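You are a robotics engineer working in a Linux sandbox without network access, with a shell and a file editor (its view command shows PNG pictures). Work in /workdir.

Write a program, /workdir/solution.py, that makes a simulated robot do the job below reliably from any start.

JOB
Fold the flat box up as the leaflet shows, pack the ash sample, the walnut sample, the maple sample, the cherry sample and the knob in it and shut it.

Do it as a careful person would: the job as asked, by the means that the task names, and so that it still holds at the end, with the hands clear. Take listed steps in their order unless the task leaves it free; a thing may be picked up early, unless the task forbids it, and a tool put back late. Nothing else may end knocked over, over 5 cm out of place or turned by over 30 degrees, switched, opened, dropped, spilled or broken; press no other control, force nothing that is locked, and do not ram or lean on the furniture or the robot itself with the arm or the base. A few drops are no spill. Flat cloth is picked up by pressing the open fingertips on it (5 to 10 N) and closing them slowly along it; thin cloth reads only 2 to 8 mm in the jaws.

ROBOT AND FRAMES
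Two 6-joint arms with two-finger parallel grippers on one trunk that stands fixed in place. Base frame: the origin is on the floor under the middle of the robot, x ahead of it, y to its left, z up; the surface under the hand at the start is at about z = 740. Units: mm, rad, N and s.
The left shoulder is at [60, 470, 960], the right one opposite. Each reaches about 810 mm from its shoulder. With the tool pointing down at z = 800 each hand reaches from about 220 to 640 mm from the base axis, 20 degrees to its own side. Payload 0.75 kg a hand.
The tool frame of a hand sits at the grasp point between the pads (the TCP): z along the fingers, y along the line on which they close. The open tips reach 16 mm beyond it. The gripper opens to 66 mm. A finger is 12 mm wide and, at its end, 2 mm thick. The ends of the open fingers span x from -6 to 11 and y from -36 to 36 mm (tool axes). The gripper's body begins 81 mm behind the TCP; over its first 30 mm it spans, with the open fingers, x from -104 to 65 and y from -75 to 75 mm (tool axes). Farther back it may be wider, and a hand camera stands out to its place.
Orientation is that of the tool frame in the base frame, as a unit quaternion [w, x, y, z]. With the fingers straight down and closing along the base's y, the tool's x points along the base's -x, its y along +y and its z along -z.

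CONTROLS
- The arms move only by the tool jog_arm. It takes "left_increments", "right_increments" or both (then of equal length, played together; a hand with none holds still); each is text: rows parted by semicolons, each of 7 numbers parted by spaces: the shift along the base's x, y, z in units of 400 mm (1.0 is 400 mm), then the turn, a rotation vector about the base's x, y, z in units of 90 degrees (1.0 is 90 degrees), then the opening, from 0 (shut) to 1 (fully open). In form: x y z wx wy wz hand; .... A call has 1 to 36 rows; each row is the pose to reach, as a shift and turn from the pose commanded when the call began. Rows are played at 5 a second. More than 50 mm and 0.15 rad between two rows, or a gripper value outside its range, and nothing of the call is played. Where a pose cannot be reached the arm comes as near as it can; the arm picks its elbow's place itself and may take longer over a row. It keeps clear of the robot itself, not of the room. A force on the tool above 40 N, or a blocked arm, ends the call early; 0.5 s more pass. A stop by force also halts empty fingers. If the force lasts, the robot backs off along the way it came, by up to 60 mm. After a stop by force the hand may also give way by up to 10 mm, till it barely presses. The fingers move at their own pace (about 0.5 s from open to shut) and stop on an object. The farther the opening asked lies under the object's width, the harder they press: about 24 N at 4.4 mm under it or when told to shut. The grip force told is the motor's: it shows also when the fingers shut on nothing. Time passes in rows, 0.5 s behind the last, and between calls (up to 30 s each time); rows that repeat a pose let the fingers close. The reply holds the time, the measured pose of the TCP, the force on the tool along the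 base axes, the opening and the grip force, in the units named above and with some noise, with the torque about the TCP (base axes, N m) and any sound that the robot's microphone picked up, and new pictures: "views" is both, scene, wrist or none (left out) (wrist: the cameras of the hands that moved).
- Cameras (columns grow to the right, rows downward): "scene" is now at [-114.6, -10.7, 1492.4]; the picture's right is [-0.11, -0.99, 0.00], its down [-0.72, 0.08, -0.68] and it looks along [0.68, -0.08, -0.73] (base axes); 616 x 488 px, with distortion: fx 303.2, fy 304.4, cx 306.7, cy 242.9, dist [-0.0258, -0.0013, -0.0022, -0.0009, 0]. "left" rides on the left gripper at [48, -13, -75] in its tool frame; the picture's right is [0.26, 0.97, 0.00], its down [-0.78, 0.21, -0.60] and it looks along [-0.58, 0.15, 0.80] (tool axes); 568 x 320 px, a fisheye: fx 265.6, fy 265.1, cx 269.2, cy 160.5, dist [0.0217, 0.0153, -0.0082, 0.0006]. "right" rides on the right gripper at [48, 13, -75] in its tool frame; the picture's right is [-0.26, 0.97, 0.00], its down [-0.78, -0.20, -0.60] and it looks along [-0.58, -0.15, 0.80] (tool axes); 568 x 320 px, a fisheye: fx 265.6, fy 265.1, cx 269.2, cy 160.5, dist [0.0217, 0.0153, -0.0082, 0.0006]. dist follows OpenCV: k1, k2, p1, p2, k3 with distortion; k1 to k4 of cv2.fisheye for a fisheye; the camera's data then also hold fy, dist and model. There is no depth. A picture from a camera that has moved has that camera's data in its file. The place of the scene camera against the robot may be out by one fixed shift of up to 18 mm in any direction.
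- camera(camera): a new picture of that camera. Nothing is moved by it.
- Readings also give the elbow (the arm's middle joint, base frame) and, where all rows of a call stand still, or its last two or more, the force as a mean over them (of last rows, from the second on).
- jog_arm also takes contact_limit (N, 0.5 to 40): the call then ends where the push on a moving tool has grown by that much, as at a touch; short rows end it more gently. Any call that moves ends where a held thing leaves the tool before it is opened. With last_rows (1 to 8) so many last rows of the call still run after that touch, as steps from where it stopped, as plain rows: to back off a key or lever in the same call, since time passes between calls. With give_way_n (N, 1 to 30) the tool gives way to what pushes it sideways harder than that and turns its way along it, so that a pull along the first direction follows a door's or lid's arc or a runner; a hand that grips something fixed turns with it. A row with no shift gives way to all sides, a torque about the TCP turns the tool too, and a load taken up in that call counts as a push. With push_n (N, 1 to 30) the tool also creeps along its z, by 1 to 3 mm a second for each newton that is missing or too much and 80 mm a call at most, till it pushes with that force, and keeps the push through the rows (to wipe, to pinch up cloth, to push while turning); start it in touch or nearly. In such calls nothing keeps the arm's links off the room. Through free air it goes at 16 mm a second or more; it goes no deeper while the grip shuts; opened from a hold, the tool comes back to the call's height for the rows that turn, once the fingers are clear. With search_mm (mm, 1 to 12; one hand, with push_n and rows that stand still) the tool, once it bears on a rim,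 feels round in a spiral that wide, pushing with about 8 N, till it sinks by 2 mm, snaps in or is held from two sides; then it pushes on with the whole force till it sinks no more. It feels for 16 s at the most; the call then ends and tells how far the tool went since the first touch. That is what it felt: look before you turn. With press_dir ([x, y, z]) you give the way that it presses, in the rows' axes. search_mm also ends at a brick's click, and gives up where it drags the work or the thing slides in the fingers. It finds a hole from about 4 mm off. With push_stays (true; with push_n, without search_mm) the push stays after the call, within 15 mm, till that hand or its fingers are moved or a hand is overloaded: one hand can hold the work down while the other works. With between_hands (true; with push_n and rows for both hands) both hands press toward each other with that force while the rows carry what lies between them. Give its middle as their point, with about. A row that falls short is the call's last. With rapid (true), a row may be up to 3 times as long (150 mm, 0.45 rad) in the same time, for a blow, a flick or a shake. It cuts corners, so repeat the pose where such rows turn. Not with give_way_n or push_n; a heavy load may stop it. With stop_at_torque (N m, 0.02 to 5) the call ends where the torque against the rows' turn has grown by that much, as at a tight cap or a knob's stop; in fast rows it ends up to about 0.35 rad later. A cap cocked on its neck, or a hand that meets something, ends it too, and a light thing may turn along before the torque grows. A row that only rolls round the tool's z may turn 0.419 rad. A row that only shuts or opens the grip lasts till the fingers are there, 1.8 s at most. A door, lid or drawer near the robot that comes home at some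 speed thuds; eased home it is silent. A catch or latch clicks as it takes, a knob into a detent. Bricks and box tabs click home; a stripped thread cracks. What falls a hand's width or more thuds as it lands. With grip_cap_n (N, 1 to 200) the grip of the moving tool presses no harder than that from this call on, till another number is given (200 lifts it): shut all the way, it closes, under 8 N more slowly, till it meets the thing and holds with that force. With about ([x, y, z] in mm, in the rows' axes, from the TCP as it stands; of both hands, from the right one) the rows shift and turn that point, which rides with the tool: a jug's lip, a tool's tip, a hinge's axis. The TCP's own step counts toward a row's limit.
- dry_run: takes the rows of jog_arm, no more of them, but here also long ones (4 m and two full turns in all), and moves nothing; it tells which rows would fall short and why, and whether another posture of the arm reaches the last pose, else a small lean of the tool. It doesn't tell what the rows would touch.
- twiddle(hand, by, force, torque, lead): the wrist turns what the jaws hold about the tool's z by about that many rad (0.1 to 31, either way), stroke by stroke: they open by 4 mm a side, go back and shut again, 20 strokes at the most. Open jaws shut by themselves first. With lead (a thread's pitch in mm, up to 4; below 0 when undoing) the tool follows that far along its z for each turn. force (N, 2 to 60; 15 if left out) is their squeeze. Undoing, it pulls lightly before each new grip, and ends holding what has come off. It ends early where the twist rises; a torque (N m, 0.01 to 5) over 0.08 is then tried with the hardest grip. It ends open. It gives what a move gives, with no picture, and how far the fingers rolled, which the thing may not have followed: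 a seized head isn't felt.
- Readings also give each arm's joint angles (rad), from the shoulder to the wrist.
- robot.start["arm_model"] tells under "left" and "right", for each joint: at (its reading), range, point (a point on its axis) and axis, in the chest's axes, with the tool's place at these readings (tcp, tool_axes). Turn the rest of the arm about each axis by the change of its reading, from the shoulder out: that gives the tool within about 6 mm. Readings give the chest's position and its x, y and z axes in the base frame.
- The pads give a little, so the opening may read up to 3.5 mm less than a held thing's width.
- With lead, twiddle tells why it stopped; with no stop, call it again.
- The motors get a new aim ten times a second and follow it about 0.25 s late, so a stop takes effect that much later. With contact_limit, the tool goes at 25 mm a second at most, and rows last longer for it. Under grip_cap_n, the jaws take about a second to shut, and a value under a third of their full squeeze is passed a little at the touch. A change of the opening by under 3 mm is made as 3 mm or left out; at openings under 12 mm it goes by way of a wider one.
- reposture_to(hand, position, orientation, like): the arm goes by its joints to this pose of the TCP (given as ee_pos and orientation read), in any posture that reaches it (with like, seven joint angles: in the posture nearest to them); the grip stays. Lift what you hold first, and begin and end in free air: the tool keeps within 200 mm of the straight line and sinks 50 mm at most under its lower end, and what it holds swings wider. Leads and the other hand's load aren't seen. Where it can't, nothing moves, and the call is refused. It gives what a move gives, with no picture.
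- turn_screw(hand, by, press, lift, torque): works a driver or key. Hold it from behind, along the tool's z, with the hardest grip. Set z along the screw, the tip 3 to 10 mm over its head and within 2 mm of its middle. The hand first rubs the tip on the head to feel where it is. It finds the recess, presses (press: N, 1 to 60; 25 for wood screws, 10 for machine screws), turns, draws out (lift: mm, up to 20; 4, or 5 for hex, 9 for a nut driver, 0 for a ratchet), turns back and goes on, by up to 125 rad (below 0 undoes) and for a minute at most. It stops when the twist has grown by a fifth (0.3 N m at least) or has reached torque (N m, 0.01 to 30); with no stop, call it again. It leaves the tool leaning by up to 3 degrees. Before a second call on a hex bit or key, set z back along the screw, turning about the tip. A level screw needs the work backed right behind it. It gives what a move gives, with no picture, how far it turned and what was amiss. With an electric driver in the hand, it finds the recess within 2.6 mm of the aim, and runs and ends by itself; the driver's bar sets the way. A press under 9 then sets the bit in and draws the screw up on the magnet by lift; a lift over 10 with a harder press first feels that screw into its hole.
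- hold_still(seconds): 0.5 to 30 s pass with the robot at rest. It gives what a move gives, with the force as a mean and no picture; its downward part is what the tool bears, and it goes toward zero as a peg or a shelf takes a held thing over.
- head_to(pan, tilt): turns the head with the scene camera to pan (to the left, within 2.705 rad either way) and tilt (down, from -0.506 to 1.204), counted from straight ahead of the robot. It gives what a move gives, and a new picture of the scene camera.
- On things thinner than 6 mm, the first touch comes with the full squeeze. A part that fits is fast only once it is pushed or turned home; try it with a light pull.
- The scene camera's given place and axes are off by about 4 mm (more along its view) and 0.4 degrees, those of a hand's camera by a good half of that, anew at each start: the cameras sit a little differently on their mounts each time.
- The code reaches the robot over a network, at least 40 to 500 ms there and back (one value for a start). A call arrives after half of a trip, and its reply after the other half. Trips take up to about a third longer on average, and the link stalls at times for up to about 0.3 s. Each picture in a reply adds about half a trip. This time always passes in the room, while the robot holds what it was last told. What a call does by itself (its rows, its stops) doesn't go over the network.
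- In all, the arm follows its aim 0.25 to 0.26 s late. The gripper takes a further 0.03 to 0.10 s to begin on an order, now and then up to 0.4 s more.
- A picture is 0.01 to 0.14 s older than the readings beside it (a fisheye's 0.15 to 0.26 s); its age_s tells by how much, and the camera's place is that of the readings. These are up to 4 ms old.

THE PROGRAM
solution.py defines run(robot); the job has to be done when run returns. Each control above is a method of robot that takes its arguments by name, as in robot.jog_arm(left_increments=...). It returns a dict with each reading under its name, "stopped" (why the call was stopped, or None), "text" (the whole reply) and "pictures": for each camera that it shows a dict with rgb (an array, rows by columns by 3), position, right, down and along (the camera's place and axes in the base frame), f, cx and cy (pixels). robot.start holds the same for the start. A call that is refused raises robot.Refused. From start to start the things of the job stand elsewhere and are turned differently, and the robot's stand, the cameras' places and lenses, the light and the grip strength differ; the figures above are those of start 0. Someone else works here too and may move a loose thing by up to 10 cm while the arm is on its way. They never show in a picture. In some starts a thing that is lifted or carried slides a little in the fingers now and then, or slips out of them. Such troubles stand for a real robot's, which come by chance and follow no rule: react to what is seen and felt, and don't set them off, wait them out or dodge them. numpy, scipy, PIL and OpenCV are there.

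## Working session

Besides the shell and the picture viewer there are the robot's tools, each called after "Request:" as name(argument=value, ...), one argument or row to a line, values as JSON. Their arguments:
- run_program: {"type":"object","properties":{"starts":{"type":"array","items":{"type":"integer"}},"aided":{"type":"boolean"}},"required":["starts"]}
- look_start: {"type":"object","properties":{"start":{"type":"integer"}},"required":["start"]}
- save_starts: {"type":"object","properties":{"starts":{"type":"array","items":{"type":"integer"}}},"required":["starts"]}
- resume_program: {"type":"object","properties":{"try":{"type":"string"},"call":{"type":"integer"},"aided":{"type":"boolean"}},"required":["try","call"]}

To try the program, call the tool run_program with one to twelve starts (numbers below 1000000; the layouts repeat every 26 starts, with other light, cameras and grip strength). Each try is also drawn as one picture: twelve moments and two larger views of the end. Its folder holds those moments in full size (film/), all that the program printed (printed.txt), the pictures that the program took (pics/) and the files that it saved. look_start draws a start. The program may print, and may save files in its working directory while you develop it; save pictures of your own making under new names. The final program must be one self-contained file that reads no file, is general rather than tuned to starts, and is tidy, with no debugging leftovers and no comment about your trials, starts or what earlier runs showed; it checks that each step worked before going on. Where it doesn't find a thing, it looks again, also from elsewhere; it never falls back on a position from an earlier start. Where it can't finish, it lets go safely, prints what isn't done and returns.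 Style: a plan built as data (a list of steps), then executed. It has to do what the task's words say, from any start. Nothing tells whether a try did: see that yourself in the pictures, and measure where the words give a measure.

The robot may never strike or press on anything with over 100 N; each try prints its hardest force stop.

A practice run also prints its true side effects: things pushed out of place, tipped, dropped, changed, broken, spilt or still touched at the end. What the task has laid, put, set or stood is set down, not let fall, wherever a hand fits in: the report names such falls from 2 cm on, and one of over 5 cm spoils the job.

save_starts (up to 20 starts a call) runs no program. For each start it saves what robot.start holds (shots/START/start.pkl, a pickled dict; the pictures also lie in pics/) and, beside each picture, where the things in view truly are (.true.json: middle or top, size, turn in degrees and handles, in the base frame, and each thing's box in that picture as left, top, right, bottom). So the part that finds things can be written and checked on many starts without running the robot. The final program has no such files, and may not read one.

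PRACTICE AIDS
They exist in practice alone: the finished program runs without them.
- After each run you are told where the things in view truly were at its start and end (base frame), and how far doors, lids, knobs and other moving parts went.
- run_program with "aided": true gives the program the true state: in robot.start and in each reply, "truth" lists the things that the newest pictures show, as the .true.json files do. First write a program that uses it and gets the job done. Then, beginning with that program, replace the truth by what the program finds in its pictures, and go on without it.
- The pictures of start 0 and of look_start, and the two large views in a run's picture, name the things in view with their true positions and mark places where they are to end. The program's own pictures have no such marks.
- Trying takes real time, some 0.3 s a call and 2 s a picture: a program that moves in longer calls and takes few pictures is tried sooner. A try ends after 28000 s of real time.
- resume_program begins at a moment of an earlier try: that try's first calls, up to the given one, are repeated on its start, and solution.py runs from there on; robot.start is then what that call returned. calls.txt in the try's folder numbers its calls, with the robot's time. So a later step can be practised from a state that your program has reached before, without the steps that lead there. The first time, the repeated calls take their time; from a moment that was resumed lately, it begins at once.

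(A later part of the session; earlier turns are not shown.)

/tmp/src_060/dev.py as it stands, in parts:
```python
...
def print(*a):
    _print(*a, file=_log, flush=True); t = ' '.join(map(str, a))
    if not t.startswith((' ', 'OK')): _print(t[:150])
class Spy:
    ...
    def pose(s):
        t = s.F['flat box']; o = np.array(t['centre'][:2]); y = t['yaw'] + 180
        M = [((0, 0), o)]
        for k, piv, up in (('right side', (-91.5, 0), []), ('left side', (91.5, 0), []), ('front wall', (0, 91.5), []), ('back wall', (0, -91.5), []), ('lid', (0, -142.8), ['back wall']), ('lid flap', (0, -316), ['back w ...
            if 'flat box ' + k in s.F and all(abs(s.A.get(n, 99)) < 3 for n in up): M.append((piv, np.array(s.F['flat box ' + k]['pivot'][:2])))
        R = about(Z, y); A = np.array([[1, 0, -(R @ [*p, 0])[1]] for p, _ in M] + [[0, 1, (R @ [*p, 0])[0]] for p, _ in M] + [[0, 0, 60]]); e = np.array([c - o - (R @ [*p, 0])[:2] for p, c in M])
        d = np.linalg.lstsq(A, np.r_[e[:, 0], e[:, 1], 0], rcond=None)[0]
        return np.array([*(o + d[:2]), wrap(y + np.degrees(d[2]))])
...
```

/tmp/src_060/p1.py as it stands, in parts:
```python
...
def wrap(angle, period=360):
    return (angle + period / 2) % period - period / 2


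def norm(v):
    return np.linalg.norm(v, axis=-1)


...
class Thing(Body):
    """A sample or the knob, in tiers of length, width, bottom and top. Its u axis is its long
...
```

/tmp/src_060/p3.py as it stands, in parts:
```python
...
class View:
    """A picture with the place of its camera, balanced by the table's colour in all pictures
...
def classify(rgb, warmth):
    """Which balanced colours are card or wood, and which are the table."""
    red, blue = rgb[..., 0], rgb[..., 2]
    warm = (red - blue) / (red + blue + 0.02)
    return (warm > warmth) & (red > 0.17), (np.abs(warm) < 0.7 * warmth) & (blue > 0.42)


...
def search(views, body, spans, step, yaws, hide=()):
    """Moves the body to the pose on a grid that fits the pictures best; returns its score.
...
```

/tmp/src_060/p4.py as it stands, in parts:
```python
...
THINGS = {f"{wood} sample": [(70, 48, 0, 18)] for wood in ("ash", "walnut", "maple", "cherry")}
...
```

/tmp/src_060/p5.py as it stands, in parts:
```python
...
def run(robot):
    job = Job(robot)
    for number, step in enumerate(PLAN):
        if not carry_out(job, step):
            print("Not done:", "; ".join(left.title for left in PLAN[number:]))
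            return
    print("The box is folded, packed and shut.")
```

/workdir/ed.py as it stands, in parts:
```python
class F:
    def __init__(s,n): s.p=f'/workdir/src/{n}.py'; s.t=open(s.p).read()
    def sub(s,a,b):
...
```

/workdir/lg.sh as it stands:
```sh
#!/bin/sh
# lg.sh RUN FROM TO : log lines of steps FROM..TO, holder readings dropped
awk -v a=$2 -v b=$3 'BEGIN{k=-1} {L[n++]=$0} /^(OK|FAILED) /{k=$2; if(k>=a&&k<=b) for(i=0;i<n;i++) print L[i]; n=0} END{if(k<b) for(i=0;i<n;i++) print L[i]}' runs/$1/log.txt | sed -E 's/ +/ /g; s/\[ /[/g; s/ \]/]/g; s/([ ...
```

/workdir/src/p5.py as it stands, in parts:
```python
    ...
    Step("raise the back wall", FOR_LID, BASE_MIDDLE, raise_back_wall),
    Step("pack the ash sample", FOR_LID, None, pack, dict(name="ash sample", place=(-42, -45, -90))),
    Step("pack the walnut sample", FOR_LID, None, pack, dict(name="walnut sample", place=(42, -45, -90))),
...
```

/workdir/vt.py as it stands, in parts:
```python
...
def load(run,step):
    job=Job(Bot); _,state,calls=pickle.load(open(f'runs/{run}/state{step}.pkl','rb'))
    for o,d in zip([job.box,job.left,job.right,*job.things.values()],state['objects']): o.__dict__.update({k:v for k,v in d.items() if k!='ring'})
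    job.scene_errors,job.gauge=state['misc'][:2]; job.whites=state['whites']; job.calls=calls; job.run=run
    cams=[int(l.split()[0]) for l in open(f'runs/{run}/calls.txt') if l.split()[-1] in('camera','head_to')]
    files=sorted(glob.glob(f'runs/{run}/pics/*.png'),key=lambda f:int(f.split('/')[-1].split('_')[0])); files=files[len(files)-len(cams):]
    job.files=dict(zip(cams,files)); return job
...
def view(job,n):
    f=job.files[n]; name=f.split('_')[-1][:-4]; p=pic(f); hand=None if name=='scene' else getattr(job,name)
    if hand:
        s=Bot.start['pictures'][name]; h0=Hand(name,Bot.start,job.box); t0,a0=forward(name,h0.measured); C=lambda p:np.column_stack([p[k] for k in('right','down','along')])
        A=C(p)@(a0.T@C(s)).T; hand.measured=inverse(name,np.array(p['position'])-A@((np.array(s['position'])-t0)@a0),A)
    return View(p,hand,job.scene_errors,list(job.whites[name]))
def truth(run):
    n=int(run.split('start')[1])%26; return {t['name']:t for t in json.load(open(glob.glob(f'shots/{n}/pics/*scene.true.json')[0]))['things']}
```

View /tmp/m.png

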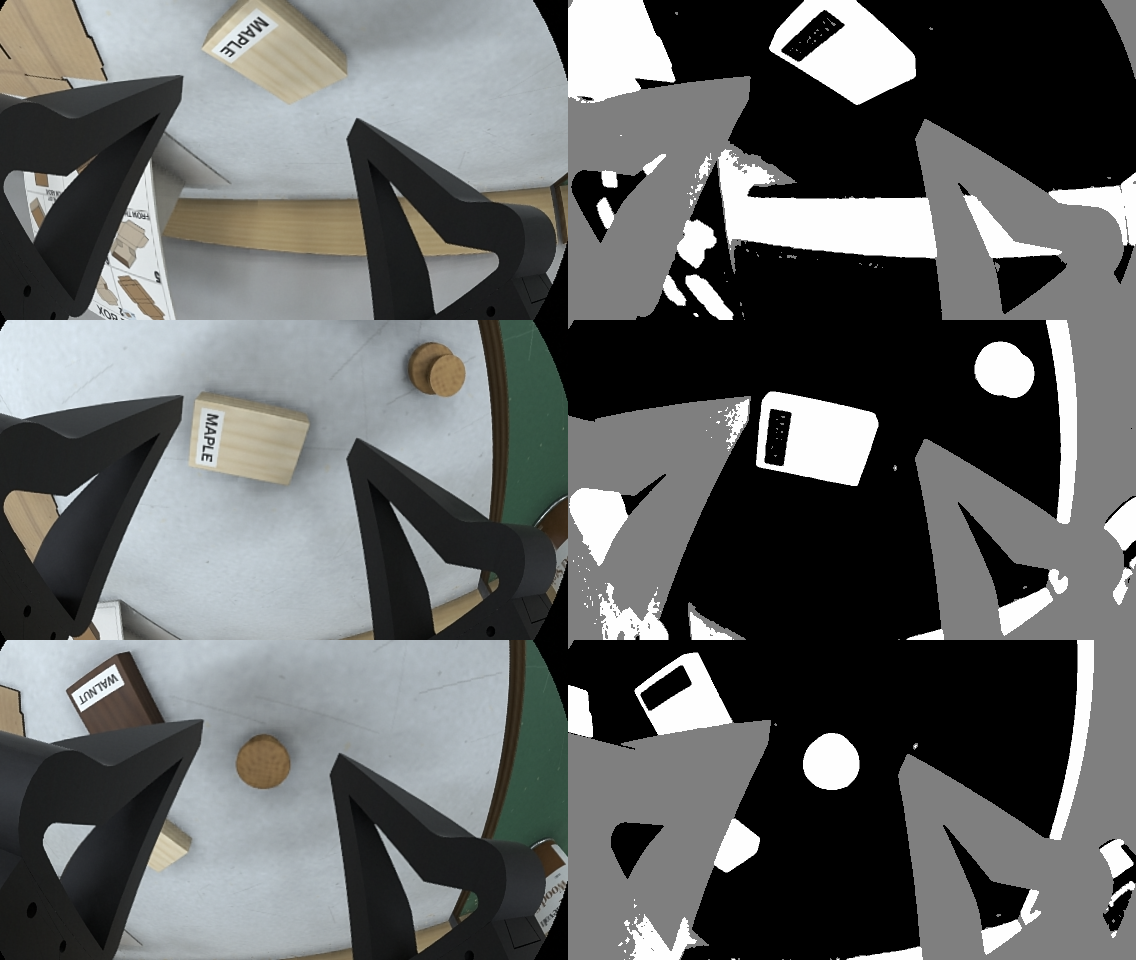

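```bash
cd /workdir && cat > /tmp/t2.py <<'EOF'
import sys; sys.path.insert(0,'/workdir')
from vt import *
from scipy.ndimage import binary_fill_holes, binary_closing
from multiprocessing import Pool
def ev(mode):
    def evidence(self,body):
        m,t=classify(self.rgb,body.warmth)
        if isinstance(body,Thing):
            if mode>=2: m=binary_closing(m,np.ones((3,3)))|m
            if mode>=1: m=binary_fill_holes(m)
        return np.subtract(m,t&~m,dtype=np.float32)
    View.evidence=evidence
def one(run):
    job=load(run,0); T=truth(run); n=[k for k in job.files if k>job.calls and 'scene' in job.files[k]][1]; v=view(job,n); out=run[9:]
    for mode in (0,1,2):
        ev(mode); found=[]; sc=[]; err=[]
        for th in job.things.values():
            sc.append(search([v],th,[(250,640),(-330,370)],6,[0] if th.round else np.arange(-90,90,15),[job.box]+found)); found.append(th)
            t=min((T[k] for k in job.things if k in T),key=lambda t:norm(th.pose[:2]-t['centre'][:2])); err.append((norm(th.pose[:2]-t['centre'][:2]-job.gauge[:2]),0 if th.round else abs(wrap(th.pose[2]-t['yaw']-90,180))))
        f=[search([v],Thing(k,THINGS[k]),[(250,640),(-330,370)],6,np.arange(-90,90,30),[job.box]+found) for k in('ash sample','knob')]
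        out+=f' | min {min(sc):.2f} e {np.max(err,0)} false {f[0]:.2f} {f[1]:.2f}'
    return out
runs=[r.split('/')[1] for r in sorted(glob.glob('runs/058_*')+glob.glob('runs/060_*'))]
with Pool(6) as p: print('\n'.join(p.map(one,runs)))
EOF
nproc; OMP_NUM_THREADS=1 python3 /tmp/t2.py
```

```text
2
1 | min 0.83 e [ 6.8 13. ] false 0.30 0.56 | min 0.83 e [ 6.8 13. ] false 0.30 0.56 | min 0.83 e [ 6.8 13. ] false 0.30 0.56
12 | min 0.77 e [3.6 7. ] false 0.28 0.50 | min 0.77 e [3.6 7. ] false 0.28 0.50 | min 0.77 e [3.6 7. ] false 0.28 0.50
18 | min 0.78 e [12.2  8. ] false 0.43 0.53 | min 0.78 e [12.2  8. ] false 0.43 0.53 | min 0.78 e [12.2  8. ] false 0.43 0.53
2 | min 0.70 e [ 6.9 12. ] false 0.26 0.50 | min 0.70 e [ 6.9 12. ] false 0.26 0.50 | min 0.68 e [ 6.9 12. ] false 0.26 0.50
4 | min 0.81 e [6.6 5. ] false 0.31 0.53 | min 0.81 e [6.6 5. ] false 0.31 0.53 | min 0.81 e [6.6 5. ] false 0.31 0.53
6 | min 0.74 e [6.5 5. ] false 0.29 0.53 | min 0.74 e [6.5 5. ] false 0.29 0.53 | min 0.74 e [6.5 5. ] false 0.29 0.53
33 | min 0.73 e [5.6 5. ] false 0.19 0.34 | min 0.73 e [5.6 5. ] false 0.18 0.36 | min 0.73 e [5.6 5. ] false 0.18 0.36
35 | min 0.75 e [8.2 8. ] false 0.31 0.52 | min 0.75 e [8.2 8. ] false 0.31 0.52 | min 0.75 e [8.2 8. ] false 0.31 0.55
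36 | min 0.72 e [ 5.7 11. ] false 0.31 0.53 | min 0.72 e [ 5.7 11. ] false 0.31 0.53 | min 0.69 e [27.7 11. ] false 0.33 0.75
37 | min 0.80 e [5.7 7. ] false 0.32 0.52 | min 0.80 e [5.7 7. ] false 0.32 0.52 | min 0.80 e [5.7 7. ] false 0.32 0.52
39 | min 0.65 e [5.8 9. ] false 0.28 0.54 | min 0.65 e [5.8 9. ] false 0.28 0.54 | min 0.66 e [5.8 9. ] false 0.29 0.54
41 | min 0.75 e [ 6.3 13. ] false 0.28 0.51 | min 0.75 e [ 6.3 13. ] false 0.28 0.51 | min 0.75 e [ 6.3 13. ] false 0.28 0.51
42 | min 0.78 e [10.5  4. ] false 0.33 0.49 | min 0.78 e [10.5  4. ] false 0.33 0.49 | min 0.78 e [10.5  4. ] false 0.33 0.49
43 | min 0.71 e [6.6 9. ] false 0.37 0.56 | min 0.71 e [6.6 9. ] false 0.37 0.56 | min 0.71 e [6.6 9. ] false 0.37 0.56
46 | min 0.77 e [12.3  7. ] false 0.29 0.66 | min 0.77 e [12.3  7. ] false 0.29 0.66 | min 0.77 e [12.3  7. ] false 0.29 0.66
47 | min 0.72 e [4.4 4. ] false 0.25 0.50 | min 0.72 e [4.4 4. ] false 0.25 0.50 | min 0.72 e [4.4 4. ] false 0.25 0.50
48 | min 0.77 e [ 6.2 12. ] false 0.31 0.53 | min 0.77 e [ 6.2 12. ] false 0.31 0.53 | min 0.77 e [ 6.2 12. ] false 0.31 0.53
49 | min 0.81 e [5.9 9. ] false 0.53 0.52 | min 0.82 e [5.9 9. ] false 0.53 0.52 | min 0.78 e [5.9 9. ] false 0.53 0.52
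```

```bash
cd /workdir && cat > /tmp/t2.py <<'EOF'
import sys; sys.path.insert(0,'/workdir')
from vt import *
from multiprocessing import Pool
def one(run):
    job=load(run,0); T=truth(run); n=[k for k in job.files if k>job.calls and 'scene' in job.files[k]][1]; v=view(job,n); out=run[9:]
    found=[]; sc=[]; R=[(250,640),(-330,335)]
    for th in job.things.values():
        sc.append(search([v],th,R,6,[0] if th.round else np.arange(-90,90,15),[job.box]+found)); found.append(th)
    out+=f' knob {sc[-1]:.2f}'
    for k in('ash sample','knob'):
        t=Thing(k,THINGS[k]); out+=f' false {search([v],t,R,6,np.arange(-90,90,30),[job.box]+found):.2f} {t.pose[:2]}'
    return out
runs=[r.split('/')[1] for r in sorted(glob.glob('runs/058_*')+glob.glob('runs/060_*'))]
with Pool(2) as p: print('\n'.join(p.map(one,runs)))
print([(n,np.array(truth(f'start{n}')['leaflet']['centre'][:2]).round().tolist()) for n in range(26) if truth(f'start{n}').get('leaflet',{'centre':[999]})['centre'][0]<715])
EOF
OMP_NUM_THREADS=1 python3 /tmp/t2.py; for r in runs/058_* runs/060_*; do ./lg.sh ${r#runs/} 1 1; ./lg.sh ${r#runs/} 17 21; done | grep -E "^ [0-9]+ l\[[^]]* [0-9]{1,2}(\.[0-9])?\] d\[[^]]* -?(1[0-9]|9|8)(\.[0-9])?\]" | grep -E "l\[[^]]* [0-4]?[0-9](\.[0-9])?\] d" | head -20
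```

```text
1 knob 0.85 false 0.20 [622.  78.] false 0.37 [640.  90.]
12 knob 0.77 false 0.20 [610. 138.] false 0.38 [628. 150.]
18 knob 0.78 false 0.43 [ 250. -168.] false 0.49 [580. 174.]
2 knob 0.89 false 0.21 [538.   0.] false 0.38 [370. 132.]
4 knob 0.81 false 0.21 [328. 126.] false 0.32 [322. 108.]
6 knob 0.81 false 0.19 [526. 144.] false 0.46 [508. 138.]
33 knob 0.87 false 0.19 [358. 222.] false 0.34 [340. 210.]
35 knob 0.81 false 0.26 [562.  60.] false 0.50 [538.  60.]
36 knob 0.92 false 0.17 [340. 144.] false 0.36 [364. 120.]
37 knob 0.85 false 0.17 [334. 120.] false 0.32 [334.   0.]
39 knob 0.81 false 0.22 [376. 168.] false 0.39 [376. 150.]
41 knob 0.81 false 0.17 [460. 174.] false 0.43 [424. 138.]
42 knob 0.83 false 0.33 [ 640. -330.] false 0.36 [562. 162.]
43 knob 0.90 false 0.37 [ 640. -204.] false 0.47 [ 640. -222.]
46 knob 0.77 false 0.26 [562. 156.] false 0.66 [586. 162.]
47 knob 0.90 false 0.18 [532. -78.] false 0.29 [496. 132.]
48 knob 0.81 false 0.15 [556.  54.] false 0.35 [424. 174.]
49 knob 0.83 false 0.53 [ 250. -246.] false 0.32 [502. 162.]
[]
 114 l[0.4 -3.5 19.3] d[0.4 -3.5 9.3] g66 
 129 l[4.4 -0.1 19.8] d[4.4 -0.1 9.8] g66 
 144 l[3.8 -2 20] d[3.8 -2 10] g66 
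 159 l[4.8 1.8 19.5] d[4.8 1.8 9.5] g66 
 174 l[2.7 -0.2 19.2] d[2.7 -0.2 9.2] g66 
 189 l[4.4 -1 19.7] d[4.4 -1 9.7] g66 
 204 l[3.3 1.1 19.2] d[3.3 1.1 9.2] g66 
 219 l[2.3 0.8 19.5] d[2.3 0.8 9.5] g66 
 246 l[1.6 -0.3 18.7] d[1.6 -0.3 8.7] g66 
 87 l[-9 1.1 16] d[-9 1.1 -18] g51 
 88 l[1.6 1 26.9] d[1.6 1 11.9] g51 
```

```bash
cd /workdir && W=170 ./lg.sh 060_start39 8 10 | grep -v "g66 $" | tail -42 | cut -c1-150 | head -40
```

```text
 360 l[-4.8 157.7 11.7] d[-4.8 -5.3 0.1] g66 r[-0.2 -36.2 5.4] d[-1.6 0.1 -1.8] g0 wt=23 iw=4 
 361 l[-6.4 143.9 21.6] d[-6.4 -14.5 1.6] g66 r[-0.2 -36.1 5.5] d[-1.6 0.2 -1.7] g0 wt=39 iw=11 
 362 l[-6.7 139.8 27.8] d[-6.7 -12.8 0.5] g66 r[-0.2 -36 5.5] d[-1.6 0.3 -1.7] g0 fw=4 
 363 l[-7.3 136.5 32.5] d[-7.3 -9 -1] g66 r[-0.3 -36 5.6] d[-1.7 0.3 -1.6] g0 fw=7 wt=40 
 364 l[-6.4 115.1 64.8] d[-6.4 -5 -3.7] g65 r[-0.4 -35.8 5.7] d[-1.8 0.5 -1.5] g0 fw=31 wt=36 
 365 l[-4.3 85.1 87.9] d[-4.3 -3.3 -1.5] g51 r[-0.4 -35.7 5.7] d[-1.8 0.5 -1.4] g0 fw=61 wt=33 iw=9 
 366 l[-3.7 49.9 88.8] d[-3.7 -2.6 0.5] g30 r[-0.4 -35.8 5.7] d[-1.8 0.4 -1.5] g0 fw=90 
 367 l[-1.1 152.8 131.7] d[-1.1 0.7 -1] g30 r[-0.5 -35.7 5.6] d[-1.9 0.6 -1.5] g0 fw=44 wt=20 iw=4 
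 look369 l [410.1 41.1 1.1] err[0.7 0.5 -0.1] fit[236 47]/[3 1] fw 45/44 wt 15/20 iw 10/4
OK 8 raise the front wall call 369 t 726.8 cpu 4 fw=44
 look370 [409.6 40.8 1.1] err[0.2 0.2 -0.1] fit[236]/[4] fw 44/44 wt 15/20 iw 10/4
 look373 l [410.3 40.4 1.1] err[0.9 -0.1 -0.2] fit[237 42]/[2 9] wt 15/20 iw 11/4
 376 l[-1.4 51.5 68.3] d[-1.4 -0.1 -1.1] g66 r[-1 -35.6 5.6] d[-1.7 0.3 -1.6] g0 fw=91 wt=31 
 377 l[-1.6 49.5 49.4] d[-1.6 -0.6 1] g50 r[-1 -35.4 5.6] d[-1.7 0.6 -1.5] g0 ns=92 wt=99 iw=21 
 378 l[1.2 118.5 120.4] d[1.2 2.4 -1.6] g50 r[-1.2 -35.5 5.7] d[-1.8 0.5 -1.5] g0 ns=88 fw=51 wt=53 iw=8 
OK 9 crease the top of the front wall call 378 t 752.9 cpu 2 fw=51 wt=53 iw=8
 look379 [409.5 40.6 1.1] err[0.1 0 -0.1] fit[255]/[2] fw 51/51 wt 44/53 iw 22/8
 look382 l [409.3 40.7 1.1] err[-0.1 0.2 -0.1] fit[262 31]/[5 0] wt 42/53 iw 19/8
 384 l[-0.6 90.9 46.5] d[-0.6 0.3 1.8] g65 ns=92 fw=90 wt=88 iw=15 nfe=105 
 STOP 385 stopped in row 11 (left hand): the force on the tool passed its limit at 40 N (the readings are from after the stop); the commanded pose is 
 385 l[0.3 75.5 43.2] d[0.3 -4.1 29.7] g45 ffe=96 wt=84 iw=24 nfe=103 
roll the inner wall over the ears: stopped in row 11 (left hand): the force on the tool passed its limit at 40 N (the readings are from after the stop
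 386 l[2.9 75.6 147.8] d[3.1 -2.7 4.7] g59 ns=88 fw=52 ffe=90 wt=53 iw=11 
 387 r[3.9 -63.5 104.7] d[5 3.4 9.9] g14 
 388 l[-62.5 287.9 173.8] d[4.5 -3.2 12.1] g66 nfe=91 
 389 r[-76.2 -356.9 176.9] d[6.1 5.1 16.8] g66 [402 37.8 1.1]
 look394 [410.4 40.8 1.2] err[-0.5 0.6 -0] fit[351]/[6] iw 50/11
 395 r[-5 -33.5 69.7] d[-5 1.5 -3.3] g0 
 look397 r [411.6 40.1 1.2] err[1 -0.1 -0] fit[291 37]/[6 0] iw 50/11
 398 r[-1.2 -32.3 19.1] d[-1.2 2.7 -0] g0 
 399 r[0.5 -34.9 11.2] d[0.5 0.1 0.1] g0 
 400 r[-1.2 -36 5.9] d[-1.2 -1 -1.3] g0 
 look401 [410.6 40.4 1.2] err[-0 0.2 -0] fit[278]/[7] fw 51/51 wt 53/53 iw 50/11
 look404 l [410 39.9 1.3] err[-0.4 0.2 0.2] fit[274 23]/[4 7] iw 53/11
 STOP 407 stopped in row 12 (left hand): the held thing left the tool; the commanded pose is now the measured one
 408 l[2.1 87.3 9.8] d[2.1 7.7 -3.7] g25 fw=77 wt=43 iw=8 
 STOP 409 stopped in row 5 (left hand): the held thing left the tool; the commanded pose is now the measured one
 410 l[9.4 93.1 17.5] d[9.4 9.1 5.5] g18 r[1.5 -39.6 5.6] d[-0.1 -4.7 -1.6] g0 fw=71 wt=37 [403.4 34.4 1]
 411 l[10.9 95.6 19.7] d[10.9 9.6 7.7] g8 r[2.4 -41.2 5.9] d[0.8 -6.3 -1.3] g0 wt=27 [404.4 32.4 0.9]
 412 l[6.8 72.4 20.2] d[6.8 0.4 6.2] g61 r[2.7 -41.6 5.6] d[1.1 -6.7 -1.5] g0 fw=68 wt=42 
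```

```bash
cd /workdir && wc -l src/*.py solution.py && cat ed.py lg.sh build.sh
```

```text
   108 src/dev.py
   224 src/p1.py
   269 src/p2.py
   264 src/p3.py
   502 src/p4.py
   588 src/p5.py
  1851 solution.py
  3806 total
class F:
    def __init__(s,n): s.p=f'/workdir/src/{n}.py'; s.t=open(s.p).read()
    def sub(s,a,b):
        assert s.t.count(a)==1,(s.t.count(a),a); s.t=s.t.replace(a,b); s.save()
    def cut(s,a,b,new):
        assert s.t.count(a)==1,(s.t.count(a),a); i=s.t.index(a); j=s.t.index(b,i); s.t=s.t[:i]+new+s.t[j:]; s.save()
    def save(s): open(s.p,'w').write(s.t)
p1,p2,p3,p4,p5,dev=[F(n) for n in 'p1 p2 p3 p4 p5 dev'.split()]
#!/bin/sh
# lg.sh RUN FROM TO : log lines of steps FROM..TO, holder readings dropped
awk -v a=$2 -v b=$3 'BEGIN{k=-1} {L[n++]=$0} /^(OK|FAILED) /{k=$2; if(k>=a&&k<=b) for(i=0;i<n;i++) print L[i]; n=0} END{if(k<b) for(i=0;i<n;i++) print L[i]}' runs/$1/log.txt | sed -E 's/ +/ /g; s/\[ /[/g; s/ \]/]/g; s/([0-9])\.([] ])/\1\2/g' | cut -c1-${W:-130}
#!/bin/sh
cd /workdir; (cat src/p1.py; echo; echo; cat src/p2.py; echo; echo; cat src/p3.py src/p4.py src/p5.py "$@") > solution.py
```

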